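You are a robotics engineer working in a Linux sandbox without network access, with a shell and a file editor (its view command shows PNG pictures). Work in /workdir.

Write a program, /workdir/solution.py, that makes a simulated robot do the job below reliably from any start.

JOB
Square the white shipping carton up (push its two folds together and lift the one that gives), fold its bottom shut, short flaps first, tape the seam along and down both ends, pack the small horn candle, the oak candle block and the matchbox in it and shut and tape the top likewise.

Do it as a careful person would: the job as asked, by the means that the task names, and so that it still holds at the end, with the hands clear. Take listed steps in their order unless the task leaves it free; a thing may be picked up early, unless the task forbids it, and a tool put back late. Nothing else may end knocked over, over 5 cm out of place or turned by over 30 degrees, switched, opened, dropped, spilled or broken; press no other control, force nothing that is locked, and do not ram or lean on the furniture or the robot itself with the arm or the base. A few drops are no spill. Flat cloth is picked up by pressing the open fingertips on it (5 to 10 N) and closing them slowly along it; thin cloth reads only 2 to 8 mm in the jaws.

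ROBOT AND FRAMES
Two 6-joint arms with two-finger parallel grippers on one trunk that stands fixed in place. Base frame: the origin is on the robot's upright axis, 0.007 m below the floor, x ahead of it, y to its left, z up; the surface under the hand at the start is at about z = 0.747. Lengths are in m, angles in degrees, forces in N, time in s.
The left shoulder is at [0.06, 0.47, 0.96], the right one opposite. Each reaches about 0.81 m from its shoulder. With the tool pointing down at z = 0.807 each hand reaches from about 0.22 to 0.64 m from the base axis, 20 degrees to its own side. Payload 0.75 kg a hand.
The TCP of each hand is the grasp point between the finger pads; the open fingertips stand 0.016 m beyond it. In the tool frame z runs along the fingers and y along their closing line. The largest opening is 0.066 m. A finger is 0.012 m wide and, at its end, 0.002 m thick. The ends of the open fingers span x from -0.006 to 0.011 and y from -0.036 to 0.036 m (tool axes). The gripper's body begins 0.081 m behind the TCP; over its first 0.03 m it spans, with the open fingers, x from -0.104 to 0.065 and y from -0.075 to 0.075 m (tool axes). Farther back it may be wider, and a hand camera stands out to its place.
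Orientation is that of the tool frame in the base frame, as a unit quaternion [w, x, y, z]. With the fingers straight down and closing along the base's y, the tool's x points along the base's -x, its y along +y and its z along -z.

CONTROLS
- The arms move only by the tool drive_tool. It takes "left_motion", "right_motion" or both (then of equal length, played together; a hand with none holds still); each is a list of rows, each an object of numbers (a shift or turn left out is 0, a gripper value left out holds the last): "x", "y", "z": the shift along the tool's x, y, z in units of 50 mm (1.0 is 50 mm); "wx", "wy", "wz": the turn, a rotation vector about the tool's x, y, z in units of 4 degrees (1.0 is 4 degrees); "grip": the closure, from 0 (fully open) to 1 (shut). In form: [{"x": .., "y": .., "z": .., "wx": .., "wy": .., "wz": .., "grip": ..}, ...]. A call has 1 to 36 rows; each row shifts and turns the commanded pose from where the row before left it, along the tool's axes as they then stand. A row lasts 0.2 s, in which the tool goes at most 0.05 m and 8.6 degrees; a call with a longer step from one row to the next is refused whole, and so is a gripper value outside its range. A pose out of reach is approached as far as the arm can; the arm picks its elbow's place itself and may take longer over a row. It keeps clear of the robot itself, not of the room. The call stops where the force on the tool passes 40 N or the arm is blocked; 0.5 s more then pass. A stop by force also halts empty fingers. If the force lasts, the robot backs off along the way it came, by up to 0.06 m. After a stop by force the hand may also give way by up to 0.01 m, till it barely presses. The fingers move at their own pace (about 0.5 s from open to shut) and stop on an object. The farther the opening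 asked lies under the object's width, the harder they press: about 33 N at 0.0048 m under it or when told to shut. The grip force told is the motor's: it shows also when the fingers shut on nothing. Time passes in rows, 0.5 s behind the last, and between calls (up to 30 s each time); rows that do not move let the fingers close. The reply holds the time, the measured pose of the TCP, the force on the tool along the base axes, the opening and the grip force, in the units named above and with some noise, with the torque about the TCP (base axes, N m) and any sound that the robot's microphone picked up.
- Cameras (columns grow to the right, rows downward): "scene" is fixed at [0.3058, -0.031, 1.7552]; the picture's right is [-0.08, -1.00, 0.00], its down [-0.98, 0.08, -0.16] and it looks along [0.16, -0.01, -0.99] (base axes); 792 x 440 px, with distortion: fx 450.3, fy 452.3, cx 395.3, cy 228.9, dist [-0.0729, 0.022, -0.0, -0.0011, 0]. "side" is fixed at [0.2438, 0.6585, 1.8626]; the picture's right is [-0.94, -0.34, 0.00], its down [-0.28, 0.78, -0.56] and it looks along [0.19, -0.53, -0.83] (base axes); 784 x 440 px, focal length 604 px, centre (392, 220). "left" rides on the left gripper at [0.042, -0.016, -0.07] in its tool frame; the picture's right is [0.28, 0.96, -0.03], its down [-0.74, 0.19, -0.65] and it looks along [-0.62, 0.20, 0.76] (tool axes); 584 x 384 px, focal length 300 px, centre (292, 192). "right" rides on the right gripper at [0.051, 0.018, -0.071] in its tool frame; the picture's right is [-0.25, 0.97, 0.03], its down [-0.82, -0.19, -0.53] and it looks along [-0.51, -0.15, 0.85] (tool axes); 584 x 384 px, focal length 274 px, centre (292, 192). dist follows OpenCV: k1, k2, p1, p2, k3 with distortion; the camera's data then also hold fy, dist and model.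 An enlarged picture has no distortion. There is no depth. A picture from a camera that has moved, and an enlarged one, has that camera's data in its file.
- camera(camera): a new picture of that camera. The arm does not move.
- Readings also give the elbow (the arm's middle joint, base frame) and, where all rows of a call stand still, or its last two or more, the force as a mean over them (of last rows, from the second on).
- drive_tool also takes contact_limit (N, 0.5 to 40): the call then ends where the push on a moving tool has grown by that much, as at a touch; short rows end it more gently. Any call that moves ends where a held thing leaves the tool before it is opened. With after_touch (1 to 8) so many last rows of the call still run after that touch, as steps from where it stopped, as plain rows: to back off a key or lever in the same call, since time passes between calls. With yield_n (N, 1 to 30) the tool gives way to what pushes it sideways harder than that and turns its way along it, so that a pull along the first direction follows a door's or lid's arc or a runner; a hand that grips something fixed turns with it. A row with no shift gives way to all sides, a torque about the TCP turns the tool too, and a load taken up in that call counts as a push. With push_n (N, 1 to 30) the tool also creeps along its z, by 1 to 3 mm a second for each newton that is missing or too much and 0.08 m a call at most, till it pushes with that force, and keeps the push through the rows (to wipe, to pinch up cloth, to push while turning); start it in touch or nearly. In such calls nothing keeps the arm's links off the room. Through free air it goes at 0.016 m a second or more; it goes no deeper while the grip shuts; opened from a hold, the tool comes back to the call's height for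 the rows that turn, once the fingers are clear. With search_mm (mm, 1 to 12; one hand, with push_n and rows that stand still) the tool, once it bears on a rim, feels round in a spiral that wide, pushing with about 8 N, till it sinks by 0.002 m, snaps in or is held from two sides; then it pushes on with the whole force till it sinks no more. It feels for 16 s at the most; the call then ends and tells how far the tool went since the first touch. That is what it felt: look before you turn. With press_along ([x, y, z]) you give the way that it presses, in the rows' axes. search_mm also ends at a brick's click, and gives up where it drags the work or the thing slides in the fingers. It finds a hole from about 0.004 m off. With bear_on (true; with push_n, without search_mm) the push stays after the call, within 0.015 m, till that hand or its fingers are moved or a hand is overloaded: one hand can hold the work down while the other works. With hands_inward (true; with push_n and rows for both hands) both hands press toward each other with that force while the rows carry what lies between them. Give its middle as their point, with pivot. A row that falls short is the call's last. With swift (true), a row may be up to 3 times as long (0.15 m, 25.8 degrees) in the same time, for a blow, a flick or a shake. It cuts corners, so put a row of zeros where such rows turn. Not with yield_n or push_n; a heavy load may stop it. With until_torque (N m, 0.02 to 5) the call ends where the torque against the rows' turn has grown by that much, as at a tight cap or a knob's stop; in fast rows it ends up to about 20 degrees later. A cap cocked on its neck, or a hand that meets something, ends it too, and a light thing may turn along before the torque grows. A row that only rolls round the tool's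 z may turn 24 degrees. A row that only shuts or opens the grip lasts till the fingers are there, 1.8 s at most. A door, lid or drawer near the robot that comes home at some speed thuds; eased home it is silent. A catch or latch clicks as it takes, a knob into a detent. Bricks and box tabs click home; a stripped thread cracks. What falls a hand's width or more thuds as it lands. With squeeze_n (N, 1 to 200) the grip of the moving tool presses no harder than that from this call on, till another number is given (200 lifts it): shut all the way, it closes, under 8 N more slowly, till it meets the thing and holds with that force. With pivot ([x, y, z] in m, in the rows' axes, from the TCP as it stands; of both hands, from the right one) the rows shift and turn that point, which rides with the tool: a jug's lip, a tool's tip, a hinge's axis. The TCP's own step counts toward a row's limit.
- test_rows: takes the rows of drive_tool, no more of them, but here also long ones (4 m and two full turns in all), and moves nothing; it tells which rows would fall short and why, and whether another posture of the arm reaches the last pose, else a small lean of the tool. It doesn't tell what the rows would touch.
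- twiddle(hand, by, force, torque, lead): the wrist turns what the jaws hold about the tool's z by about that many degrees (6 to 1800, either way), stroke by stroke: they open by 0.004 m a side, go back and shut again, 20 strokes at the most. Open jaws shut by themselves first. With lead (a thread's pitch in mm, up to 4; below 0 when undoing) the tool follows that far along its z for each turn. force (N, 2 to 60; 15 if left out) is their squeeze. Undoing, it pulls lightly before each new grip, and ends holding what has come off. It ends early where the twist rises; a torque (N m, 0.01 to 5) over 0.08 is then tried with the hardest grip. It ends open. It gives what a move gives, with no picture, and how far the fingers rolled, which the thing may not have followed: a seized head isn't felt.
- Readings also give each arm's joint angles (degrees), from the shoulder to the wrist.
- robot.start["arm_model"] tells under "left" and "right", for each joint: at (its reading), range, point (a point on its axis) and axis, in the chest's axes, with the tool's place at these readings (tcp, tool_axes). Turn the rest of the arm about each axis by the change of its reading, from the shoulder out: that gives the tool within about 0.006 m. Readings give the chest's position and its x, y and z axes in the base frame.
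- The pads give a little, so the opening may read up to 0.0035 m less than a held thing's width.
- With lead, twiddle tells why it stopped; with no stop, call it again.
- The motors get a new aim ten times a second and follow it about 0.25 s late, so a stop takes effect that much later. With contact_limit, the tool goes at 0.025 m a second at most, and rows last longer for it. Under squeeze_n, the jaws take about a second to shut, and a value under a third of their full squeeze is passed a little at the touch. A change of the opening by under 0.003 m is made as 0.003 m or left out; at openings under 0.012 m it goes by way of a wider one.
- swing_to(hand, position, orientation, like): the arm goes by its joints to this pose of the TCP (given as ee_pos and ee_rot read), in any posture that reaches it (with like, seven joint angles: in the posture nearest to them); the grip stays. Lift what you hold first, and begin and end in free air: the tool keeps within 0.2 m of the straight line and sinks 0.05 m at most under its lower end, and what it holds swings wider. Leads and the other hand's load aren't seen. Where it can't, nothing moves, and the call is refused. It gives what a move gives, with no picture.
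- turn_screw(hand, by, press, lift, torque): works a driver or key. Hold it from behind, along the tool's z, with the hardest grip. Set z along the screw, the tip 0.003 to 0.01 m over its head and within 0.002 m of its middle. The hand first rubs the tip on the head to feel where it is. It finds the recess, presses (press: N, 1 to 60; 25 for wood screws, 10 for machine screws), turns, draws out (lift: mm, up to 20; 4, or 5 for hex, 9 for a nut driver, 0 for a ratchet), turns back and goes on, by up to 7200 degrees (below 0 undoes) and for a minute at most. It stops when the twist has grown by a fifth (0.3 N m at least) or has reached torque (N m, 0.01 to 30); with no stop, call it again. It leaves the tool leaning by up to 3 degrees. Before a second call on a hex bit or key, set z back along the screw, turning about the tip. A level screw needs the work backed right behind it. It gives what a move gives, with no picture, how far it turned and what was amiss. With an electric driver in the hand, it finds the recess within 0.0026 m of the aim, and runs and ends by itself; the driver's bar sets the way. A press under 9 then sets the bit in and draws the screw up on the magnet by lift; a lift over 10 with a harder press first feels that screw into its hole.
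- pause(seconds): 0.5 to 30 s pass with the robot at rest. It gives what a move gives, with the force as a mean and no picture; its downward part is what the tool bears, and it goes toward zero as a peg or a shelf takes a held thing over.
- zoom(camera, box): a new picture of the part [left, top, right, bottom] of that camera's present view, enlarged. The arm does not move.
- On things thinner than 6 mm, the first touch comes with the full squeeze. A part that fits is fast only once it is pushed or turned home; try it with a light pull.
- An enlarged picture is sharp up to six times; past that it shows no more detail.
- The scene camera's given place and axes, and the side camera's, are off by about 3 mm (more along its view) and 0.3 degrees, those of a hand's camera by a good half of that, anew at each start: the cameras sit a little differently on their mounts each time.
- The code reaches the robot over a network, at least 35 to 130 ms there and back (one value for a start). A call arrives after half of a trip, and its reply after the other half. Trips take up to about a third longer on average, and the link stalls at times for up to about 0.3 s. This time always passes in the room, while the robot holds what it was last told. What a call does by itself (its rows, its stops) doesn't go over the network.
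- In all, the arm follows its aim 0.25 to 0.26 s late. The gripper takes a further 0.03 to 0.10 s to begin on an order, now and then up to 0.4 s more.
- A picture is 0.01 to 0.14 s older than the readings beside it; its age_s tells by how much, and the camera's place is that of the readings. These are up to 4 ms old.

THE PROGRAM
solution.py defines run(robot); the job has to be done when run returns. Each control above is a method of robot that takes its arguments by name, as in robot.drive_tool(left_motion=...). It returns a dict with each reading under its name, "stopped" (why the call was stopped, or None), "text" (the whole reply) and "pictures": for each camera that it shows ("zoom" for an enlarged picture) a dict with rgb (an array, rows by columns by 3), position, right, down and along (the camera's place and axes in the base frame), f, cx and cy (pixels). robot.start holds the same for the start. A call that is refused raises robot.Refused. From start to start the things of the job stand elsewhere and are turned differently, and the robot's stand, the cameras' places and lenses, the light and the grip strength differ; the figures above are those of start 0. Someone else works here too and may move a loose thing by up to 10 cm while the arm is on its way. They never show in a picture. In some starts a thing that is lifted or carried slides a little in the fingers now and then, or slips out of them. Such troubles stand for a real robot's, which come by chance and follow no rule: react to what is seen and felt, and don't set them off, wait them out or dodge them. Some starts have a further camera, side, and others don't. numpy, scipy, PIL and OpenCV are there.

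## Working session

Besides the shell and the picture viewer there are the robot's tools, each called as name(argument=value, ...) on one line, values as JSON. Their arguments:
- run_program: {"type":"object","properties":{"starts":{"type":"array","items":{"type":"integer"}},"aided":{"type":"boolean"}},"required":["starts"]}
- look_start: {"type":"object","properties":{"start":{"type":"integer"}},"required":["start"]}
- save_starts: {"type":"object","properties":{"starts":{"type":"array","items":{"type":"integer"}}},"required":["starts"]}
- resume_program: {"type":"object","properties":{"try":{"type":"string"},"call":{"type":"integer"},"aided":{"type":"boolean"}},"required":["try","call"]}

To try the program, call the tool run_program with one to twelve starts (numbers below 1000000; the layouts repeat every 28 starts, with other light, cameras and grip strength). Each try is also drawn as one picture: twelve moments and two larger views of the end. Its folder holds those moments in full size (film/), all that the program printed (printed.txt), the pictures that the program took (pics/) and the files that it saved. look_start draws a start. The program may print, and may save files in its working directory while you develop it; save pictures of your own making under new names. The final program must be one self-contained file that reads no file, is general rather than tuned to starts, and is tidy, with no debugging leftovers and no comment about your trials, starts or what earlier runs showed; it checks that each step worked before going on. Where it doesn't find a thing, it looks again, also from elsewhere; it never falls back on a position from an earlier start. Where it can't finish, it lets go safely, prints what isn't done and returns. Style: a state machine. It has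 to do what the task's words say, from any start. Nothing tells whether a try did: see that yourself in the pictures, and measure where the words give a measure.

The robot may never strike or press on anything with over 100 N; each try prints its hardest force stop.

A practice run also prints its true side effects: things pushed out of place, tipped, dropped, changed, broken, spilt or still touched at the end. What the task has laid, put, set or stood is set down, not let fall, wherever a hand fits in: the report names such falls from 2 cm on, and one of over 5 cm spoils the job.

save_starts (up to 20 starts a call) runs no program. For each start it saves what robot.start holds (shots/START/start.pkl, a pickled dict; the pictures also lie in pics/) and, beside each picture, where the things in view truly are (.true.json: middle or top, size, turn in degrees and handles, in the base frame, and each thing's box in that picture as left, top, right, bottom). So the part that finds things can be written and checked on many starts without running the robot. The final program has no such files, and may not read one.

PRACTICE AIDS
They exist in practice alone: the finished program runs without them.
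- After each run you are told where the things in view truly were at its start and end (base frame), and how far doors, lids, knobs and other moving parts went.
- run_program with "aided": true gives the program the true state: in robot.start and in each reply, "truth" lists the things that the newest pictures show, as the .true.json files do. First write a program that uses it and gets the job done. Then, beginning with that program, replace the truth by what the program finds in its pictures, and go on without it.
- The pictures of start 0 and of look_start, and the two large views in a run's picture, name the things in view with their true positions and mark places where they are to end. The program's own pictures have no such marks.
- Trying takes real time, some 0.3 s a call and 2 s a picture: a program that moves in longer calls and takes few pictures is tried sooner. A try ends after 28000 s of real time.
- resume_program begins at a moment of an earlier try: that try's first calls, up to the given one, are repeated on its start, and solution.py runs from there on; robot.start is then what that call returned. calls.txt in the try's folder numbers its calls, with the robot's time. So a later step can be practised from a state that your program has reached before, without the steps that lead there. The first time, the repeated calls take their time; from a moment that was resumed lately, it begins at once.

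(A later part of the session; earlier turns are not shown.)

```bash
cd /workdir && cat src/25_things.py src/30_vision.py
```

```text
# ---------------------------------------------------------------- the loose things

PLAIN, DARK, RED, PALE, BROWN = ZERO, vec(-1, 0.3, 0), vec(0, 1, -0.2), vec(0.7, -0.7, 0), vec(-0.5, 1, -0.4)


def ring(centre, radius, count):
    """Strokes anticlockwise round a level circle."""
    angles = np.linspace(0, 360, 5 * count, endpoint=False).reshape(count, 5, 1)
    return centre + radius * (X * cos(angles) + Y * sin(angles))


def rectangle(half_x, half_y, height, counts):
    return strokes_round([(half_x * x, half_y * y, height) for x, y in ((-1, -1), (1, -1), (1, 1), (-1, 1))], counts * 2)


def flanks(spine, eye, count):
    """Strokes along both sides of a round body as the eye sees it; the spine's rows are (x, y, z, radius)."""
    curve = CubicSpline(np.linspace(0, 1, len(spine)), spine)
    steps = np.linspace(0.02, 0.98, 5 * count)
    points, radii = curve(steps)[:, :3], curve(steps)[:, 3:]
    side = np.cross(curve(steps, 1)[:, :3], eye - points)
    side *= radii / np.linalg.norm(side, axis=1)[:, None]
    return np.vstack([points + side, (points - side)[::-1]]).reshape(-1, 5, 3)


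class Thing:
    """A loose thing. Its measures are in mm, from the spot on the table under its grasp."""

    name = ''
    symmetry = 360    # the turn after which it looks the same
    shell = None      # balls (x, y, z, radius) that fill it
    breadth = 0       # between the jaws
    fingertips = 0, 0 # how far ahead of its spot and how high they take it
    turns = (0,)      # the ways round in which a hand can take it
    play = (10,)      # by how many degrees the open jaws may stand askew
    shy = 0           # by how many mm for each such degree they then stay back
    standoff = 0.09, ZERO   # how far back along the fingers, and how much higher, the hand sets out
    squeeze, weight, balance = 12, 0.5, ZERO
    size_spread = 0.06
    look_alikes = (0, 0), (0, -7), (0, 7)   # shifts along x and turns that a fit may mistake
    sure = 0.58       # the support with which it counts as seen

    def __init__(self, centre, R, size=1.0):
        self.centre, self.R, self.size = centre, R, size

    def parts(self, eye):
        """Pairs of strokes and of how their inside differs in colour; the most telling first."""
        raise NotImplementedError

    def at(self, local):
        return self.centre + local @ self.R.T * (self.size / 1000)

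    @cached_property
    def ink(self):
        return np.vstack([np.tile(ink, (len(strokes), 1)) for strokes, ink in self.parts(Z * 1000)])

    @cached_property
    def balls(self):
        return np.c_[self.at(self.shell[:, :3]), self.shell[:, 3] * self.size / 1000]

    @property
    def box(self):
        low, high = (self.shell[:, :3] - self.shell[:, 3:]).min(axis=0), (self.shell[:, :3] + self.shell[:, 3:]).max(axis=0)
        return Box(self.at((low + high) / 2), self.R, (high - low - 4) * self.size / 2000)

    @property
    def width(self):
        return self.breadth * self.size / 1000

    def outline(self, eye):
        return self.at(np.vstack([strokes for strokes, _ in self.parts((eye - self.centre) @ self.R * 1000)]))

    def visible(self, strokes, eye):
        return np.ones(len(strokes), bool)

    def grasp(self, turned, lean, roll=0):
        """The way point at which the open jaws stand round it."""
        askew = min((wrap(turned - square, 180) for square in self.turns), key=abs)
        toward, along = (heading(bearing(self.R[:, 0]) + turned - off) for off in (0, askew))
        opening = min(OPEN, self.width + 0.026)
        ahead, height = (vec(*self.fingertips) - [self.shy * max(0, abs(askew) - 8), 0]) / 1000
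        return placed(self.centre + along * ahead + Z * (height + abs(sin(roll)) * (opening / 2 - 0.01)),
                      turn(toward, roll) @ leaning(toward, lean), opening)

    def carried(self, p, R):
        """From a frame with this origin and these axes into the base frame."""
        return type(self)(p + R @ self.centre, R @ self.R, self.size)

    def gripped(self, p, R):
        return self.carried(-p @ R, R.T)

    def nudged(self, x):
        """Shifted by x[:3], turned by x[3] and grown by x[4]."""
        return type(self)(self.centre + x[:3], turn(Z, x[3]) @ self.R, self.size + x[4])


class Horn(Thing):
    name, breadth, fingertips, turns = 'horn candle', 35, (0, 7), (-8,)
    play = (20,)
    look_alikes = (0, 0), (0.014, 8), (-0.014, -8), (0.028, 16)
    shell = np.array([(42, -0.5, 22, 20), (20, -0.5, 20.5, 18.7), (0, 0.5, 18.5, 17.2), (-23.5, 5.5, 16.2, 14.8),
                      (-44, 16, 13.2, 12), (-59.3, 28.8, 10.2, 9.2), (-71.5, 44, 6.8, 6), (-80, 61, 3.5, 2.5)])

    def parts(self, eye):
        x, y, z, radius = self.shell[0]
        mouth = ring(ZERO, radius, 8) @ np.array([Y, Z, X]) + (x, y, z)
        return [(flanks(self.shell, eye, 9), DARK), (mouth[:4], PLAIN)]


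class Block(Thing):
    name, symmetry, breadth, fingertips, turns = 'candle block', 90, 54, (10, 12), (0, 90, 180, 270)
    play = ()
    look_alikes = (0, 0), (0, 22), (0, 45), (0, -22)
    shell = np.array([(x, y, 22, 15) for x in (-14, 14) for y in (-14, 14)])

    def parts(self, eye):
        return [(ring(Z * 36, 18.3, 12), DARK), (rectangle(27, 27, 36, [4, 4]), PLAIN)]


class Matchbox(Thing):
    name, symmetry, breadth, fingertips, turns = 'matchbox', 180, 48, (-8, 7), (0, 180)
    play, shy = (10, 23), 0.85
    look_alikes = (0, 0), (0, -7), (0, 7), (0.012, 0), (-0.012, 0)
    shell = np.array([(x, y, 11, 13) for x in (-27, -9, 9, 27) for y in (-13, 13)])

    def parts(self, eye):
        return [(rectangle(32, 19, 22, [5, 3]), PALE), (rectangle(37.5, 24, 22, [4, 3]), PLAIN)]


class Gun(Thing):
    """The tape gun lies on its side plate; x runs from its handle toward its roller."""

    name, breadth, fingertips, size_spread = 'tape gun', 24, (10, 11), 0.001
    squeeze, weight, balance = 200, 4.5, vec(62, 5, 29)
    lean = 38   # so taken, the handle's tail bears on the hand and the gun cannot droop
    standoff = 0.04, Z * 0.04   # a wall may stand behind the handle
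    roll, roller = vec(77, 27, 0), vec(183.5, -34, 0)
    shell = np.array([(x, 0, 29, 16) for x in range(-97, 12, 20)]
                     + [(77 + 29 * cos(a), 27 + 29 * sin(a), 29, 27) for a in range(0, 360, 45)]
                     + [(x, y, z, 13) for x, y in ((183, -34), (165, -45), (160, -15)) for z in (15, 43)]
                     + [(134, -13, 29, 25), (97, -28, 29, 20)])

    def parts(self, eye):
        view = unit((eye - Z * 29) * (Y + Z))
        handle = flanks([(x, 0, 29, 6 + 6 * abs(view[2]) + 11 * abs(view[1])) for x in (-106, 8)], eye, 7)
        drums = [flanks([(*centre + Z * z, radius) for z in (8, 50)], eye, 2) for centre, radius in ((self.roll, 54), (self.roller, 12))]
        return [(ring(self.roll + Z * 53, 37.5, 14), RED), (handle, RED), (np.vstack(drums), PLAIN),
                (ring(self.roll + Z * 53, 54, 14), PLAIN), (ring(self.roller + Z * 53, 12, 6), DARK)]

    def visible(self, strokes, eye):
        """Seen edge-on or from the side plate, the hub and the far halves of the rims are hidden."""
        facing = np.sum(np.cross(strokes[:, -1] - strokes[:, 0], self.R[:, 2]) * (eye - strokes[:, 2]), axis=1) > 0
        facing[:14], facing[14:-20] = False, True
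        return facing | (unit(eye - self.at(self.roll + Z * 53)) @ self.R[:, 2] > 0.1)


GOODS = Horn, Block, Matchbox


# ---------------------------------------------------------------- seeing

# Turns log RGB into brightness and two colour channels. Colour counts more, as shadows leave it alone.
CONTRAST = np.array([[1 / 3, 1 / 3, 1 / 3], [1.3, -1.3, 0], [0.6, 0.6, -1.2]], np.float32)
LOGARITHM = np.log(np.arange(256, dtype=np.float32) + 14)


def sample(image, pixels, outside=0):
    flat = pixels.reshape(-1, pixels.shape[-2], 2).astype(np.float32)
    values = cv2.remap(image, flat, None, cv2.INTER_LINEAR, borderValue=outside)
    return values.reshape(pixels.shape[:-1] + image.shape[2:])


class Stand:
    """How a fixed camera truly sits."""

    def __init__(self):
        self.error = np.zeros(6)


class View:
    """A picture, with its camera's place and the parts that the arms hide."""

    def __init__(self, picture, carrier, arms):
        self.carrier = carrier
        self.rgb = np.ascontiguousarray(picture['rgb'], np.uint8)
        self.focal = vec(picture['f'], picture.get('fy', picture['f']))
        self.middle = vec(picture['cx'], picture['cy']) - 0.5
        self.distortion = picture.get('dist')
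        position = vec(*picture['position'])
        axes = frame(vec(*picture['along']), x=vec(*picture['right']))
        if isinstance(carrier, Arm):
            p, R = carrier.read_pose
            position, axes, self.q = R.T @ (position - p), R.T @ axes, carrier.read
        self.mount = position, axes
        self.postures = [(arm, arm.read, arm.width) for arm in arms]
        self.screens = []   # boxes that hide what lies behind them
        self.place()
        self.mask()

    def place(self):
        position, axes = self.mount
        if isinstance(self.carrier, Arm):
            p, R = self.carrier.true_pose(self.q)
            self.eye, self.axes = p + R @ (position + self.carrier.eye_error), R @ axes
        else:
            self.eye, self.axes = position + self.carrier.error[:3], exp_rot(self.carrier.error[3:]) @ axes
        return self.eye

    def project(self, points):
        local = (points - self.eye) @ self.axes
        flat = local[..., :2] / np.maximum(local[..., 2:], 1e-3)
        if self.distortion is not None:
            k1, k2, p1, p2 = self.distortion[:4]
            square = np.minimum(np.sum(flat ** 2, axis=-1, keepdims=True), 2)
            flat = (flat * (1 + k1 * square + k2 * square ** 2 + 2 * (flat @ [p2, p1])[..., None])
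                    + square * [p2, p1])
        return np.clip(flat * self.focal + self.middle, -2e4, 2e4)

    def mask(self):
        hidden = np.zeros(self.rgb.shape[:2], np.uint8)
        rim = np.array([d for d in itertools.product((-1, 0, 1), repeat=3) if any(d)], float)
        rim /= np.linalg.norm(rim, axis=1)[:, None]
        for arm, q, width in self.postures:
            balls = arm.balls(q, width)
            own = arm is self.carrier
            for part in FINGER_PARTS if own else FINGER_PARTS + ARM_PARTS:
                points = balls[part, None, :3] + rim * (balls[part, None, 3:] + (0.003 if own else 0.008))
                points = points[(points - self.eye) @ self.axes[:, 2] > 0.01]
                if len(points):
                    cv2.fillConvexPoly(hidden, cv2.convexHull(self.project(points).astype(np.int32)), 1)
        self.free = 1 - hidden.astype(np.float32)

    def shows(self, points):
        shown = sample(self.free, self.project(points)) > 0.99
        if self.screens:
            points = points.reshape(-1, 3)
            shown &= ~shadowed(points, self.eye - points, self.screens).reshape(shown.shape)
        return shown

    @lru_cache(maxsize=28)
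    def blurred(self, sigma):
        return cv2.GaussianBlur(cv2.transform(cv2.LUT(self.rgb, LOGARITHM), CONTRAST), (0, 0), sigma)

    def edges(self, shape, spread):
        """Looks for each visible stroke of a shape's outline, about `spread` metres to either side.

        Gives the strokes' indices, their normals, where their middles are seen and how clearly.
        """
        strokes = shape.outline(self.eye)
        pixels = self.project(strokes)
        chord = pixels[:, -1] - pixels[:, 0]
        length = np.linalg.norm(chord, axis=1)
        index = np.flatnonzero(shape.visible(strokes, self.eye) & self.shows(strokes).all(axis=1) & (length > 3))
        if not len(index):
            return index, np.zeros((0, 2)), np.zeros((0, 2)), np.zeros(0)
        pixels, normal = pixels[index], (chord[:, ::-1] * [1, -1])[index] / length[index, None]
        width = max(1.0, spread * self.focal[0] / norm(strokes[index].mean(axis=(0, 1)) - self.eye))
        blur = float(np.clip(2 ** np.round(np.log2(width / 5)), 0.7, 4))
        steps = np.arange(-np.ceil(4 * width / blur) - 4, np.ceil(4 * width / blur) + 5) * blur / 2
        grid = pixels[:, :, None] + steps[:, None] * normal[:, None, None]
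        profile = sample(self.blurred(blur), grid).mean(axis=1)
        free = sample(self.free, grid).min(axis=1) > 0.99
        change = profile[:, 6:] - profile[:, :-6]
        ink = np.broadcast_to(shape.ink, (len(strokes), 3))[index, None]
        size = np.linalg.norm(change, axis=2) * np.where(np.sum(change * ink, axis=2) < 0, 0.3, 1)
        before, here, after = size[:, :-2], size[:, 1:-1], size[:, 2:]
        peak = (here >= before) & (here > after) & free[:, :-8] & free[:, 8:]
        strength = peak * here ** 2 / (here ** 2 + 0.12 ** 2)
        offset = steps[4:-4] + blur / 4 * (after - before) / np.maximum(2 * here - before - after, 1e-6) * peak
        best = np.arange(len(index)), np.argmax(strength * np.exp(-0.5 * (offset / width) ** 2), axis=1)
        return index, normal, pixels.mean(axis=1) + offset[best][:, None] * normal, strength[best]


Fit = namedtuple('Fit', 'shape support count error')


def fit(views, build, sigma, spread):
    """Moves the shape build(x) onto the edges in the views; x has the prior spread `sigma`.

    Gives the shape, the share of its visible outline that is borne out, how many strokes
    that outline has, and how unsure x remains.
    """
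    sigma = np.array(sigma, float)
    x = np.zeros(len(sigma))

    def misfit(values):
        shape = build(values * sigma)
        return np.concatenate([
            np.sum((view.project(shape.outline(view.place())[index]).mean(axis=1) - seen) * normal, axis=1)
            for view, (index, normal, seen, _) in zip(views, found)])

    for reach in np.r_[np.geomspace(spread, 0.001, int(2.5 * np.log(spread / 0.001)) + 2), 0.001]:
        shape = build(x * sigma)
        scales = [view.focal[0] / norm(view.place() - shape.centre) for view in views]
        found = [view.edges(shape, reach) for view in views]
        strength = np.concatenate([f[3] for f in found])
        noise = np.concatenate([np.full(len(f[0]), np.hypot(0.4, 0.4 * reach * s)) for f, s in zip(found, scales)])
        residual = misfit(x) / noise
        jacobian = np.column_stack([(misfit(x + d * 0.01) / noise - residual) / 0.01 for d in np.eye(len(x))])
        step = np.zeros(len(x))
        for _ in range(6):
            weighted = jacobian.T * strength / (1 + (residual + jacobian @ step) ** 2) / 2
            information = weighted @ jacobian + np.eye(len(x))
            step = -np.linalg.solve(information, weighted @ residual + x)
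        x = x + step
    support = np.sum(strength / (1 + (residual + jacobian @ step) ** 4 / 30)) / max(len(strength), 1)
    return Fit(build(x * sigma), support, len(strength), np.sqrt(np.diag(np.linalg.inv(information))) * sigma)


def best_fit(fits):
    return max(fits, key=lambda found: found.support)


def calibrate(views, carton):
    """Finds the arms' and the cameras' errors from their views of the flat carton."""
    carriers = list(dict.fromkeys(view.carrier for view in views))
    priors = [ARM_ERRORS if isinstance(c, Arm) else np.repeat([0.004, 0.006], 3) for c in carriers]
    sigma = [vec(0.03, 0.03, 0.015, 6, 0.3)] + priors

    def build(x):
        place, *errors = np.split(x, np.cumsum([len(s) for s in sigma])[:-1])
        for carrier, error in zip(carriers, errors):
            carrier.error = error
        return Carton.lying(carton.centre + place[:3], bearing(carton.R[:, 0]) + place[3], carton.corner + place[4])

    return fit(views, build, np.concatenate(sigma), 0.03)


def fit_carton(views, carton, spread, loose=1.0, aloft=False):
    """Fits the carton's pose; `loose` tells how far its walls and flaps may have swung."""
    folds = np.full((2, 4), 3.0)
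    folds[carton.upper] = 10
    folds[carton.folds.min(axis=1) > 80] = 0.3
    rocking = vec(0.002, 1.5, 1.5) * (4 if aloft else 1)
    return fit(views, carton.nudged, np.r_[spread * 2, spread * 2, rocking, 8, 6 * loose, folds.ravel() * loose], spread)


def best_carton(views, guesses):
    """The best fit from these guesses; one that lies far from its guess is tried afresh from there."""
    guess, found = max(((guess, fit_carton(views, guess, 0.02)) for guess in guesses), key=lambda pair: pair[1].support)
    carton = found.shape
    if np.abs(carton.corners() - guess.corners()).max() < 0.012:
        return found
    return best_fit([found, fit_carton(views, guess.stood(*carton.centre[:2], bearing(carton.R[:, 0])), 0.02)])


def refold(views, found):
    """Tries whether the upper flaps of a standing carton fit better at quite other angles."""
    if abs(found.shape.R[2, 2]) > 0.9 and not found.shape.shut:
        for walls, angle in itertools.product([LONG, SHORT, *zip(LONG + SHORT)], (-20, 3, 45, 88)):
            if all(abs(angle - found.shape.flap(wall).angle) > 17 for wall in walls):
                other = fit_carton(views, found.shape.folded(walls, angle), 0.012)
                if other.support > found.support + 0.025 and other.support * other.count > found.support * found.count:
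                    found = other
    return found


def upend(views, found, table):
    """A carton with one end shut has the same outline upside down; tries whether it fits clearly better so."""
    carton = found.shape
    if carton.folds[BOTTOM].min() > 80 and np.abs(carton.folds[TOP]).max() < 14:
        other = fit_carton(views, carton.rolled(180).resting(table), 0.02)
        if other.support > found.support + 0.08:
            return other
    return found


def tape_votes(views, middle, along, across):
    """For points of the line middle +- along, on a face of the carton: how many more views show tape than none."""
    grid = middle + np.linspace(-1, 1, 21)[:, None, None] * along + np.linspace(-0.06, 0.06, 25)[:, None] * across
    votes = np.zeros(len(grid))
    for view in views:
        if unit(view.place() - middle) @ cross(unit(along), across) > 0.3:
            warmth = sample(view.blurred(0.7), view.project(grid)) @ [0, 1, 1]
            taped = np.mean(warmth[:, 9:16] > np.percentile(warmth, 30) + 0.3, axis=1) > 0.6
            votes += view.shows(grid[:, 6:19]).all(axis=1) * np.where(taped, 1, -1)
    return votes


# A plan of the table, in which things are searched for.
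CELL = 0.003
PLAN = np.stack(np.meshgrid(np.arange(0.14, 0.8, CELL), np.arange(-0.85, 0.9, CELL), 0, indexing='ij'), -1)[:, :, 0]


def cells(points):
    """The columns and rows of points in the plan."""
    return ((points - PLAN[0, 0]) / CELL)[..., 1::-1]


def disc(radius):
    return cv2.getStructuringElement(cv2.MORPH_ELLIPSE, (2 * round(radius / CELL) + 1,) * 2)


def plan_pictures(views, height, blur=0.7):
    """What each view shows of a level plane, and where it shows it."""
    for view in views:
        pixels = view.project(PLAN + Z * height)
        yield sample(view.blurred(blur), pixels), (sample(view.free, pixels) > 0.99).astype(np.float32)


def peaks(scores, yaws, symmetry, apart):
    """The spots of the plan and the yaws with the best scores, each somewhat apart from those before."""
    while True:
        best, *spot = np.unravel_index(scores.argmax(), scores.shape)
        centre = PLAN[tuple(spot)]
        yield centre, yaws[best]
        distance = np.linalg.norm(PLAN - centre, axis=2)
        scores[:, distance < 0.04] *= 0.9
        scores[(np.abs(wrap(yaws - yaws[best], symmetry)) < apart)[:, None, None] & (distance < 0.015)] = 0


def paleness(views, height):
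    """How much paler than the wood a level plane looks, from -1 to 0.4."""
    total, weight = np.zeros(PLAN.shape[:2], np.float32), 0.3
    for colours, shown in plan_pictures(views, height):
        tint = np.abs(colours @ [0, 1, 1])
        if shown.sum() > 2000:
            total += shown * np.clip(1.6 - 3 * tint / max(0.5, np.percentile(tint[shown > 0], 85)), -1, 0.4)
            weight = weight + shown
    return total / weight


def carton_places(views, carton, table):
    """The carton slid to where it best fills a pale patch, the likeliest places first."""
    heights = np.linspace(carton.faces[0][PANEL_OF < 4, :, 2].max(), table + 0.008, 1 if carton.shut else 3)
    pale = np.min([paleness(views, height) for height in heights], axis=0)
    points = np.vstack([carton.flap(1).hinge, carton.flap(3).hinge, *carton.faces[0]]) - carton.centre
    yaws, scores = np.arange(0, 360, 5), []
    for yaw in yaws:
        spots = ((points @ turn(Z, -yaw))[:, 1::-1] / CELL + 95.5).astype(np.int32)
        inside = cv2.fillConvexPoly(np.zeros((191, 191), np.uint8), cv2.convexHull(spots), 1)
        if carton.shut:
            cv2.line(inside, *spots[:2].tolist(), 0, round(TAPE_WIDTH / CELL))
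        around = cv2.dilate(inside, disc(0.04)) - inside
        scores.append(cv2.filter2D(pale, -1, inside / inside.sum() - 0.5 * around / around.sum()))
    reachable = (PLAN[..., 0] > 0.28) & (PLAN[..., 0] < 0.6) & (np.abs(PLAN[..., 1]) < 0.4)
    for centre, yaw in peaks(np.array(scores) * reachable, yaws, 360, 16):
        yield carton.moved(turn(Z, yaw), carton.centre, centre - level(carton.centre))


def find_flat(views, table):
    """The two ways round in which the flat carton may lie."""
    flat = next(carton_places(views, Carton.lying(Z * (table + FLAT_HEIGHT), 0, FLAT_CORNER), table))
    return [flat, flat.moved(turn(Z, 180), flat.centre)]


def fit_thing(views, thing, spread, lift=0.001):
    views = [view for view in views if view.shows(thing.balls[None, :, :3]).any()] or views[:1]
    return fit(views, thing.nudged, [spread * 2, spread * 2, lift, 15, thing.size_spread], spread)


def refit(views, thing):
    """The best of the fits from the thing's pose and from those that look much like it."""
    return best_fit(fit_thing(views, thing.nudged([*thing.R[:, 0] * slide, turned, 0]), 0.004) for slide, turned in thing.look_alikes)


def match_scores(views, strokes, ink, table, yaws):
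    """How well level strokes match the views at each yaw and each spot of the plan."""
    total, weight = 0, 1.0
    for colours, shown in plan_pictures(views, table + strokes[..., 2].mean()):
        inked = cv2.morphologyEx(colours @ ink.astype(np.float32), cv2.MORPH_CLOSE, disc(0.006))
        slope = np.stack(np.gradient(cv2.GaussianBlur(inked, (0, 0), 0.9)))
        shown = cv2.erode(shown, disc(0.009))
        total = total + slope * shown / (np.hypot(*slope) + 0.06)
        weight = weight + shown
    slopes = total / weight
    inward = np.cross(Z, strokes[:, -1] - strokes[:, 0])
    inward = np.repeat(inward / np.linalg.norm(inward, axis=1)[:, None], 5, axis=0)
    half = int(np.linalg.norm(strokes, axis=2).max() / CELL) + 2
    scores = []
    for yaw in yaws:
        Q = turn(Z, yaw)
        stencil = np.zeros((2 * half + 1, 2 * half + 1, 2), np.float32)
        spots = np.round(strokes.reshape(-1, 3) @ Q.T / CELL).astype(int) + half
        np.add.at(stencil, (spots[:, 0], spots[:, 1]), (inward @ Q.T)[:, :2] / len(inward))
        scores.append(sum(cv2.filter2D(slopes[k], -1, stencil[..., k]) for k in (0, 1)))
    return np.array(scores, np.float32)


def blot_scores(views, balls, table, region, yaws):
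    """How well a round body matches what is darker and redder than the wood, at each yaw and spot of the plan."""
    shades = [np.zeros(region.shape, np.float32)]
    for colours, shown in plan_pictures(views, table + balls[:, 2].mean()):
        if shown[region].sum() > 1000:
            brown = colours @ BROWN.astype(np.float32)
            shades.append(np.where(shown > 0, brown - np.median(brown[region & (shown > 0)]), np.float32(9)))
    shades = np.sort(shades, axis=0)
    shade = np.take_along_axis(shades, np.sum(shades < 9, axis=0)[None] // 2, axis=0)[0].clip(0, 0.4) * region
    offsets = np.stack(np.mgrid[-42:43, -42:43], -1).reshape(-1, 2) * CELL
    spine = CubicSpline(np.linspace(0, 1, len(balls)), balls)(np.linspace(0.1, 1, 30))
    scores = []
    for yaw in yaws:
        beyond = (cdist(offsets @ turn(Z, yaw)[:2, :2], spine[:, :2]) - spine[:, 3]).min(axis=1).reshape(85, 85)
        inside, around = beyond < 0, (beyond > 0.003) & (beyond < 0.02)
        scores.append(cv2.filter2D(shade, -1, inside / inside.sum() - around / around.sum()))
    return np.array(scores)


def search(views, kind, table, region):
    """The best fit of a thing of this kind within a region of the plan."""
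    model = kind(ZERO, np.eye(3))
    yaws = np.arange(0, kind.symmetry, 9)
    if kind is Horn:
        scores = blot_scores(views, model.balls, table, region, yaws)
    else:
        parts = model.parts(Z * 9000)
        scores = sum(match_scores(views, strokes / 1000, ink, table, yaws) for strokes, ink in parts if ink is parts[0][1])
    found = []
    for centre, yaw in itertools.islice(peaks(scores * region, yaws, kind.symmetry, 46), 60):
        rough = fit_thing(views, kind(centre + Z * table, turn(Z, yaw)), 0.006)
        found.append(refit(views, rough.shape) if rough.support > 0.3 else rough)
        if found[-1].support > kind.sure:
            break
    return best_fit(found)


def plan_tints(views, height, wood, share):
    """How the colour of a level plane differs from the table's, which is seen in the region `wood`.

    Of the views of each spot, that one counts which has this share of them nearer to the table's colour.
    """
    pictures = list(zip(views, plan_pictures(views, height)))
    tints = []
    for view, (colours, shown) in pictures:
        samples = np.vstack([c[(s > 0) & wood] for v, (c, s) in pictures if v.carrier is view.carrier])
        if len(samples) > 200:
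            tints.append(np.where(shown[..., None] > 0, colours[..., 1:] - np.median(samples[:, 1:], axis=0), 9))
    tints = np.array(tints)
    order = np.argsort(np.linalg.norm(tints, axis=3), axis=0)
    pick = np.take_along_axis(order, (np.sum(tints[..., 0] < 9, axis=0)[None] * share).astype(int), axis=0)
    return cv2.medianBlur(np.take_along_axis(tints, pick[..., None], axis=0)[0].astype(np.float32), 3)


def outlines(region, smallest):
    """The outlines of those patches of a region that a disc of this radius fits into."""
    opened = cv2.morphologyEx(region.astype(np.uint8), cv2.MORPH_OPEN, disc(smallest))
    return cv2.findContours(opened, cv2.RETR_EXTERNAL, cv2.CHAIN_APPROX_SIMPLE)[0]


class Ground:
    """Where the table is bare, or will be once the loose things are gone, where it is plain, and where shirts lie."""

    def __init__(self, views, table, flat):
        beside = box_distance(PLAN.reshape(-1, 3) + Z * table, flat.boxes).reshape(PLAN.shape[:2])
        wood = (beside > 0.015) & (beside < 0.085)
        tint = plan_tints(views, table, wood, 0.34)
        self.plain = (cv2.morphologyEx(tint, cv2.MORPH_GRADIENT, disc(0.075)).max(axis=2) < 0.3) & (tint[..., 0] < 9)
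        self.bare, cloth = np.zeros((2, *wood.shape), np.uint8)
        patches = outlines((np.linalg.norm(tint, axis=2) < 0.3) | (beside < 0.008), 0.006)
        cv2.drawContours(self.bare, [max(patches, key=cv2.contourArea)], 0, 1, cv2.FILLED)
        blue = plan_tints(views, table + 0.04, wood, 0.5) @ [0.3, -1]
        for patch in outlines(blue > 0.75 * np.percentile(blue, 99), 0.006):
            if cv2.contourArea(patch) * CELL ** 2 > 0.004:
                cv2.fillConvexPoly(cloth, cv2.convexHull(patch), 1)
        self.bare[cloth > 0] = 0
        heaps = PLAN[::5, ::5][cv2.erode(cloth, disc(0.006))[::5, ::5] > 0] + Z * (table + 0.025)
        self.heaps = np.c_[heaps, np.full(len(heaps), 0.02)]
        self.room = None
        self.add([])

    def add(self, things):
        """Counts the places of these loose things as bare."""
        for thing in things:
            for ball in thing.balls:
                cv2.circle(self.bare, cells(ball[:3]).astype(int).tolist(), int((ball[3] + 0.012) / CELL), 1, cv2.FILLED)
        inside, outside = (cv2.distanceTransform(part, cv2.DIST_L2, 5) for part in (self.bare, 1 - self.bare))
        self.room = (inside - outside) * CELL

    def margin(self, points):
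        """How far the points lie inside the bare part."""
        return sample(self.room, cells(points)[None], -0.1)[0]
```

```bash
cd /workdir && cat src/40_body.py src/50_watch.py
```

```text
# ---------------------------------------------------------------- moving

PLATFORM = Box(vec(-0.33, 0, 0.33), np.eye(3), vec(0.5, 1, 0.5))
CLUTTER = 0.075   # nothing that lies on the table is higher
OUTSIDE = -0.56   # the right arm does not swing out beyond its shoulder
BACK = 0.67       # tall things stand at the back of the table


def blend(a, b, t):
    """The way point at the fraction t from a to b; b's point `at` goes straight."""
    R = a.R @ exp_rot(log_rot(a.R.T @ b.R) * t)
    point = (a.p + a.R @ b.at) * (1 - t) + (b.p + b.R @ b.at) * t
    return placed(point, R, b.opening, a.force * (1 - t) + b.force * t, b.at)


def part(runs, first, last=None):
    return {arm: run[first:last] for arm, run in runs.items()}


def closure(opening):
    return float(np.clip(1 - opening / OPEN, 0, 1))


class Body:
    """Turns way points into rows and plays them."""

    def __init__(self, robot):
        self.robot = robot
        self.left, self.right = self.arms = Arm('left'), Arm('right')
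        self.table = 0.742
        self.carton, self.heard = None, ''
        self.take(robot.start if 'left_ee_pos' in robot.start else robot.pause(seconds=0.5))
        for arm in self.arms:
            arm.stand()

    def other(self, arm):
        return self.right if arm is self.left else self.left

    def take(self, reply):
        if 'left_ee_pos' in reply:
            for arm in self.arms:
                arm.take(reply)
        return reply

    def wait(self, seconds):
        self.take(self.robot.pause(seconds=seconds))

    def swing(self, arm, q):
        """Goes to a posture close by, by the joints; tells whether the robot did so."""
        p, R = arm.aim(q, ZERO, TIP)
        x, y, z, w = Rotation.from_matrix(R).as_quat()
        try:
            self.take(self.robot.swing_to(
                hand=arm.name, position=p.tolist(), orientation=[float(v) for v in (w, x, y, z)],
                like=np.insert(np.degrees(q), 2, 0).tolist()))
        except self.robot.Refused:
            return False
        arm.command = p, R
        return True

    def anchor(self, arm):
        """Gives the arm a commanded pose that is known exactly."""
        arm.stand()
        if not self.swing(arm, arm.q):
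            arm.command = arm.read_pose

    def move(self, ways, speed=0.14, spin=30, rest=0, **options):
        """Takes the arms in `ways` through their way points, in step with each other."""
        ways = {arm: w if isinstance(w, list) else [w] for arm, w in ways.items()}
        steps = {arm: [(arm.q, arm.way)] for arm in ways}
        for i in range(max(map(len, ways.values()))):
            legs = {arm: (steps[arm][-1][1], w[min(i, len(w) - 1)]) for arm, w in ways.items()}
            seconds = max(max(norm(b.p - a.p) / speed, norm(b.p - a.p + (b.R - a.R) @ b.at) / speed,
                              angle_between(a.R, b.R) / spin, norm(b.force - a.force) / 20)
                          for a, b in legs.values())
            count = max(1, int(np.ceil(seconds / 0.2 - 0.05)))
            for arm, (a, b) in legs.items():
                for k in range(count):
                    way = blend(a, b, (k + 1) / count)
                    q = arm.solve(way, steps[arm][-1][0])
                    if q is None or abs(q[4]) > 0.3 and np.abs(q - steps[arm][-1][0]).max() > 1.6:
                        raise Trouble('the %s hand cannot reach %s' % (arm.name, np.round(way.p, 3)))
                    steps[arm].append((q, way))
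        self.play({arm: s[1:] + s[-1:] * rest for arm, s in steps.items()}, **options)
        for arm in ways:
            arm.q = arm.solve(arm.way, arm.read)

    def sweep(self, arm, path, opening):
        """Takes the arm through a list of postures."""
        steps, last = [], arm.q
        pace = 1 if arm.grip is None else 0.6
        for a, b in zip([arm.q] + path, path):
            count = int(np.degrees(np.abs(b - a).max()) * 2) + 1
            for k in range(1, count + 1):
                q = a + (b - a) * k / count
                (p, R), (p0, R0) = arm.true_pose(q), arm.true_pose(last)
                if k == count or max(norm(p - p0) / 0.03, angle_between(R, R0) / 6.3, max(abs(q - last)) / 0.16) > pace:
                    steps.append((q, Way(p, R, opening)))
                    last = q
        self.follow(arm, steps)

    def wring(self, arm, run):
        """Turns the wrist over into the posture for a run, while the point `at` goes straight to where that begins."""
        path, at = arm.plan(run)[1], run[0].at
        if not path:
            raise Trouble('the work is out of reach')
        steps, q = [], arm.q
        for t in np.linspace(0, 1, 8 + int(np.abs(path[0] - arm.q).max() / 0.15))[1:]:
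            target = blend(arm.way, run[0], min(1, 3 * t))
            q = np.r_[q[:3], (arm.q + (path[0] - arm.q) * t)[3:]]
            for _ in range(4):
                p, R = arm.true_pose(q)
                point, (joints, axes) = p + R @ at, arm.chain(q)[2:]
                q[:3] += np.linalg.solve(np.cross(axes[:3], point - joints[:3]).T, target.p + target.R @ at - point)
            steps.append((q, Way(*arm.true_pose(q), at=at)))
            if angle_between(R, target.R) > 75:
                raise Trouble('the wrist cannot be turned over in place')
        self.follow(arm, steps)

    def follow(self, arm, steps):
        """Plays steps in free air, and swings by the joints over those with a straight wrist."""
        skipped = []
        for straight, group in itertools.groupby(steps, lambda step: abs(step[0][4]) < 0.1 and step is not steps[-1]):
            group = list(group)
            if straight:
                skipped = group
                continue
            if skipped and not self.swing(arm, group[0][0]):
                for q, _ in skipped + group[:1]:
                    self.swing(arm, q)
            self.play({arm: group})
        if np.abs(arm.read - arm.q).max() > 0.6:
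            self.anchor(arm)
            raise Trouble('the %s arm took another posture' % arm.name)

    def play(self, steps, **options):
        """Plays (posture, way point) steps."""
        rows = {arm: [] for arm in steps}
        for i in range(len(next(iter(steps.values())))):
            aims = {arm: arm.aim(s[i][0], s[i][1].force, s[i][1].at) for arm, s in steps.items()}
            parts = 1 + int(max(max(norm(p - arm.command[0]) / 0.049, angle_between(R, arm.command[1]) / 8.5)
                                for arm, (p, R) in aims.items()))
            for arm, (p, R) in aims.items():
                p0, R0 = arm.command
                spin = log_rot(R0.T @ R) / parts
                arm.command, arm.way = (p, R), steps[arm][i][1]
                for k in range(parts):
                    shift = (R0 @ exp_rot(spin * k)).T @ (p - p0) / parts
                    values = np.r_[shift / 0.05, np.degrees(spin) / 4].tolist()
                    row = dict(zip(('x', 'y', 'z', 'wx', 'wy', 'wz'), values))
                    if arm.way.opening is not None:
                        row['grip'] = closure(arm.way.opening)
                    rows[arm].append(row)
        self.heard = ''
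        for first in range(0, len(next(iter(rows.values()))), 36):
            motions = {arm.name + '_motion': r[first:first + 36] for arm, r in rows.items()}
            reply = self.take(self.robot.drive_tool(**motions, **options))
            self.heard += reply['text'].partition('heard:')[2].split('\n')[0]
            if reply['stopped'] or 'out of reach' in reply['text']:
                for arm in self.arms:
                    self.anchor(arm)
                raise Trouble(reply['stopped'] or 'a pose was out of reach')

    def settle(self, *arms, within=0.0015):
        """Takes out what the free arms still lie off their way points."""
        for _ in range(2):
            off = [arm for arm in arms if norm(arm.point(arm.way.at) - arm.way.p - arm.way.R @ arm.way.at) > within]
            if not off:
                return
            for arm in off:
                arm.bias = np.clip(arm.bias + 0.8 * (arm.read - arm.q), -0.02, 0.02)
                arm.q = arm.read
            self.move({arm: arm.way for arm in off})

    def jaws(self, opening, *arms, **options):
        self.move({arm: arm.way._replace(opening=opening) for arm in arms}, rest=1, **options)

    def slack(self, arm, q):
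        """The room that a posture has to spare toward each thing that a travelling arm keeps off."""
        other, balls = self.other(arm), arm.balls(q)
        return vec(box_gap(balls[7:], [PLATFORM]) - 0.015,
                   np.min(balls[:, 2] - balls[:, 3]) - self.table - CLUTTER,
                   np.min(balls[:, 1] - balls[:, 3]) - OUTSIDE,
                   BACK - np.max(balls[:, 0] + balls[:, 3]),
                   box_gap(balls, self.carton and self.carton.boxes) - 0.025,
                   ball_gap(balls, other.balls(other.q)) - 0.03,
                   ball_gap(balls[:10], balls[14:]) - 0.005)

    def route(self, arm, goal):
        """Postures by which the arm gets to the posture `goal` without touching anything."""
        ends = [(arm.balls(q), self.slack(arm, q)) for q in (arm.q, goal)]

        def clear(q):
            balls = arm.balls(q)
            needed = np.min([slack + 0.12 * np.abs(balls - end).max() for end, slack in ends], axis=0)
            return np.all(self.slack(arm, q) > np.minimum(needed, 0) - 0.004)

        def length(*path):
            return sum(np.abs(arm.balls(a) - arm.balls(b)).max() + 0.05 * norm(a - b) for a, b in zip(path, path[1:]))

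        def passable(*path):
            return all(clear(a + (b - a) * t) for a, b in zip(path, path[1:])
                       for t in np.linspace(0, 1, int(length(a, b) / 0.02) + 3)[1:-1])

        if passable(arm.q, goal):
            return [goal]
        dice = np.random.default_rng(0)
        trees, routes = ([[arm.q]], [[goal]]), []
        for attempt in range(600):
            a, b = (tree[dice.integers(len(tree))][-1] for tree in trees)
            near = a + (b - a) * np.clip(dice.uniform(-0.4, 1.4), 0, 1)
            p, R = arm.true_pose(near)
            spread = min(0.05 + attempt / 500, 0.15)
            via = arm.solve(Way(p + (dice.normal(size=3) * 0.7 + Z * 0.7 - R[:, 2] * 0.5) * spread,
                                exp_rot(dice.normal(size=3) * spread * 2.5) @ R), near)
            if via is None or not clear(via):
                continue
            links = []
            for tree in trees:
                nearest = tree[:1] + sorted(tree[1:], key=lambda path: norm(path[-1] - via))[:3]
                link = next((path + [via] for path in nearest if passable(path[-1], via)), None)
                if link:
                    tree.append(link)
                    links.append(link)
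            if len(links) == 2:
                routes.append(links[0] + links[1][-2::-1])
            if len(routes) > 5 - attempt / 15 and routes:
                return min(routes, key=lambda path: length(*path))[1:]
        raise Trouble('the %s arm finds no free way' % arm.name)

    def travel(self, arm, goal, opening=None):
        arm.bias = np.zeros(6)
        self.sweep(arm, self.route(arm, goal), opening)

    def retire(self, arm):
        self.travel(arm, arm.postures(Way(vec(0.4, -0.4 * arm.sign, 1.02), leaning(X, 15)))[0])

    def reach(self, runs):
        """Takes the arms through free air to where their runs begin, in postures that suit the whole runs."""
        paths = {arm: arm.plan(run)[1] for arm, run in runs.items()}
        if not all(paths.values()):
            raise Trouble('the work is out of reach')

        def gap(arm):
            other = self.other(arm)
            return min(ball_gap(arm.balls(q), other.balls(other.q)) for q in paths[arm][:1 if other in runs else None])

        order = sorted(runs, key=gap, reverse=True)
        if gap(order[0]) < 0.06 and not self.other(order[0]).busy:
            self.retire(self.other(order[0]))
        for arm in order:
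            self.travel(arm, paths[arm][0], runs[arm][0].opening)


# ---------------------------------------------------------------- looking

class Watch(Body):
    """Takes pictures and keeps track of where things are."""

    def __init__(self, robot):
        super().__init__(robot)
        self.stands = {name: Stand() for name in robot.start['pictures'] if name in ('scene', 'side')}
        carriers = dict(self.stands, left=self.left, right=self.right)
        self.survey = [View(picture, carriers[name], self.arms) for name, picture in robot.start['pictures'].items()]
        self.mounts = {view.carrier: view.mount for view in self.survey}
        self.ground, self.sighting = None, []
        self.things, self.lost = {}, {}   # by their kinds: where things lie, and where they left a hand

    def hand_views(self, *arms):
        self.wait(0.5)
        return [View(self.take(self.robot.camera(camera=arm.name))['pictures'][arm.name], arm, self.arms)
                for arm in arms]

    def room_views(self, target=None, radius=0.2):
        """Pictures from the fixed cameras, enlarged round the target if there is one."""
        views = []
        for name, stand in self.stands.items():
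            if target is None:
                views.append(View(self.take(self.robot.camera(camera=name))['pictures'][name], stand, self.arms))
                continue
            whole = next(view for view in self.survey if view.carrier is stand)
            size = vec(*whole.rgb.shape[1::-1])
            half = size * min(0.5, radius * whole.focal[1] / norm(target - whole.place()) / size[1])
            middle = whole.project(target)
            if np.all(np.abs(middle - size / 2) < size / 2):
                middle = np.clip(middle, half, size - half)
                reply = self.take(self.robot.zoom(camera=name, box=np.r_[middle - half, middle + half].astype(int).tolist()))
                views.append(View(reply['pictures']['zoom'], stand, self.arms))
        return views

    def viewpoints(self, arm, target, distance, lean, spare=0.0):
        """The free postures from which the arm's camera sees the target past its fingers, the best first."""
        position, axes = self.mounts[arm]
        gaze = unit(axes[:, 2] - 0.22 * axes[:, 1])
        options = itertools.product((0, 0.08, 0.16, 0.24), (0, -17, 17, 32), range(-165, 180, 15))
        for farther, steeper, aside in sorted(options, key=lambda o: o[0] / 0.08 + abs(o[1]) / 25 + abs(o[2]) / 150):
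            R = leaning(heading(bearing(target - arm.shoulder) + aside), lean + steeper)
            easy, path = arm.plan([Way(target - R @ (position + gaze * (distance + farther)), R)])
            if easy > 0 and path[0][4] > 0 and self.slack(arm, path[0]).min() > spare:
                yield path[0]

    def tour(self, arm, target, count, distance=0.28):
        """So many pictures of the target, from poses as different as they can be."""
        postures = np.array(list(itertools.islice(self.viewpoints(arm, target, distance, 0, 0.025), count ** 2 * 2)))
        if not len(postures):
            return []
        weights = vec(2, 2, 2, 1.5, 1.5, 0.7)
        chosen = [int(np.argmin(np.linalg.norm(postures - np.median(postures, axis=0), axis=1)))]
        while len(chosen) < min(count, len(postures)):
            chosen.append(int(cdist(postures * weights, postures[chosen] * weights).min(axis=1).argmax()))
        views = []
        while chosen:
            nearest = min(chosen, key=lambda i: np.abs(postures[i] - arm.q).max())
            chosen.remove(nearest)
            self.travel(arm, postures[nearest], OPEN)
            views += self.hand_views(arm)
        return views

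    def look_at(self, target, distance, lean):
        """Pictures of the target from the fixed cameras and from each free hand."""
        arms = []
        for arm in sorted(self.arms, key=lambda arm: norm(arm.way.p - target)):
            posture = None if arm.busy else next(self.viewpoints(arm, target, distance, lean), None)
            if posture is not None:
                self.travel(arm, posture, OPEN)
                arms.append(arm)
        return self.hand_views(*arms) + self.room_views(target)

    def look_round(self):
        """Finds the flat carton, and by it the table's height and the errors of arms and cameras."""
        middle = find_flat(self.survey, self.table)[0].centre
        self.survey += self.tour(self.left, vec(0.48, 0.6, self.table), 2, 0.36)
        self.survey += self.tour(self.right, middle, 6)
        self.survey += self.tour(self.right, middle - Y * 0.28, 2, 0.33)
        self.survey += self.room_views()
        self.survey += self.tour(self.left, middle + Y * 0.3 + X * 0.03, 3)
        self.survey += self.tour(self.left, middle + Y * 0.08, 5)
        flats = find_flat(self.survey, self.table)
        found = calibrate(self.survey, max(flats, key=lambda flat: calibrate(self.survey, flat).support))
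        if found.support < 0.4:
            raise Trouble('the flat carton is not to be seen')
        self.carton, self.table = found.shape, found.shape.centre[2] - FLAT_HEIGHT
        self.ground = Ground(self.survey, self.table, self.carton)
        for arm in self.arms:
            arm.way = Way(*arm.true_pose(arm.q))

    def clutter(self, but=None):
        """Balls that fill the loose things on the table."""
        return np.vstack([vec(9, 9, 9, 0), self.ground.heaps]
                         + [thing.balls for kind, thing in self.things.items() if kind is not but])

    def past_carton(self, views):
        """The views, told that the carton hides what lies behind it."""
        for view in views:
            view.screens = self.carton.boxes
        return views

    def seek(self, views, kind, region):
        """Searches a region of the plan, beside the carton and the other things."""
        points = PLAN[region] + Z * (self.table + 0.006)
        region[region] = ((box_distance(points, self.carton.boxes) > 0.006)
                          & (cdist(points[:, :2], self.clutter(kind)[:, :2]).min(axis=1) > 0.03))
        return search(views, kind, self.table, region)

    def find(self, kind, near=None):
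        """Finds a thing anywhere on the table, or near where it was, from more and more sides."""
        if near is None:
            views, region = list(self.survey), self.ground.room > (-0.04 if kind is Gun else 0.005)
        else:
            views = self.past_carton(self.look_at(near, 0.3, 0))
            region = np.linalg.norm(PLAN - level(near), axis=2) < 0.17
        for count in (2, 3, 0):
            found = self.seek(views, kind, region)
            if found.support > kind.sure * (1 if count else 0.75):
                self.things[kind] = found.shape
                return
            target = found.shape.centre if near is None else near
            views += self.past_carton(self.tour(self.left if target[1] > 0 else self.right, target, count, 0.25))
        raise Trouble('the %s is not to be seen' % kind.name)

    def see_thing(self, kind, arm):
        """Tells from close by whether a thing still lies about where it was."""
        thing = self.things[kind]
        views = self.hand_views(arm) + self.past_carton(self.room_views(thing.box.centre, 0.16))
        found = best_fit(fit_thing(views, thing.nudged([*thing.R @ step, 0, 0]), 0.004)
                         for step in (ZERO, X * 0.012, -X * 0.012, Y * 0.008, -Y * 0.008))
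        seen = found.support > 0.5 and found.count >= 8
        if seen:
            self.things[kind] = found.shape
        return seen

    def see_gun(self, arm):
        """Finds how the gun sits in the jaws."""
        gun = arm.grip.carried(*arm.pose())
        views = self.look_at(gun.at(Gun.roller * 0.7), 0.25, 50)

        def slid(x):
            return Gun(gun.centre + gun.R @ x[:3], gun.R @ exp_rot(np.radians(x[3:])))

        found = best_fit(fit(views, lambda x: slid(x + (ahead, 0, 0, 0, droop, 0)), [0.004, 0.001, 0.004, 1, 4, 0.7], 0.006)
                         for ahead, droop in ((0, 1), (0, 7), (0.009, 1), (-0.009, 1)))
        if found.support > 0.38:
            arm.grip = found.shape.gripped(*arm.pose())

    def see_carton(self, *guesses):
        """Looks at the carton, if need be again from farther off, and takes the guess that turns out right."""
        guesses = [guess.resting(self.table) for guess in guesses or [self.carton]]
        self.carton = guesses[0]
        for distance, lean, enough in ((0.36, 15, 0.45), (0.45, 0, 0.33)):
            self.sighting = self.look_at(self.carton.centre + Z * 0.015, distance, lean)
            found = self.recognise(self.sighting, guesses)
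            if found.support > 0.33:
                self.carton = found.shape
            if found.support > enough:
                return
        raise Trouble('the carton is not to be seen')

    def see_tape(self, depth):
        """Tells whether tape runs along the seam of the carton, just seen shut, and so far down both its ends."""
        u, lid = self.carton.lengthwise(X), self.carton.lid
        views = list(self.sighting)
        for arm, end in ((self.right, u), (self.left, -u)):
            wall = self.carton.facing(end, SHORT)
            tab = level(wall.hinge + wall.out * BOARD / 2) + Z * (lid[2] - (depth + 0.011) / 2)
            line = tab, -Z * (depth - 0.011) / 2, cross(Z, wall.out)

            def faces_tab(q):
                p, R = arm.true_pose(q)
                return unit(p + R @ self.mounts[arm][0] - tab) @ wall.out > 0.42

            for q in itertools.islice(filter(faces_tab, self.viewpoints(arm, tab, 0.22, 0)), 0, 9, 3):
                if tape_votes(views, *line).all():
                    break
                self.travel(arm, q, OPEN)
                views += self.hand_views(arm)
            votes = tape_votes(views, *line)
            if votes.min() < 0 or np.mean(votes > 0) < 0.6:
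                return False
        return tape_votes(views, lid, u * 0.099, cross(Z, u)).min() >= 0

    def recognise(self, views, guesses):
        """The fit of one of these guesses, or else of the carton in another place, shape or attitude."""
        first, found = guesses[0], []
        elsewhere = (itertools.islice(carton_places(views, shape.resting(self.table), self.table), 5)
                     for shape in guesses + first.tumbled())
        around = (first.moved(turn(Z, turned), first.centre, heading(toward) * 0.045 * ring)
                  for ring in (1, 2) for toward in range(0, 360, 60 // ring) for turned in (0, 28, -28))
        for shapes in itertools.chain([guesses], elsewhere, [around]):
            best = best_carton(views, shapes)
            found.append(refold(views, upend(views, best, self.table)) if best.support > 0.25 else best)
            if found[-1].support > (0.47 if shapes is guesses else 0.55):
                break
        return best_fit(found)

    def glance(self, *arms):
        """Makes sure from where the hands are that the carton still stands where it was."""
        views = self.hand_views(*arms) + self.room_views(self.carton.centre)
        found = fit_carton(views, self.carton, 0.008, 0.3)
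        if found.support > 0.35 and np.abs(found.shape.corners() - self.carton.corners()).max() < 0.007:
            self.carton = fit_carton(views + self.sighting, found.shape, 0.002, 0.3).shape
        else:
            self.see_carton()
```

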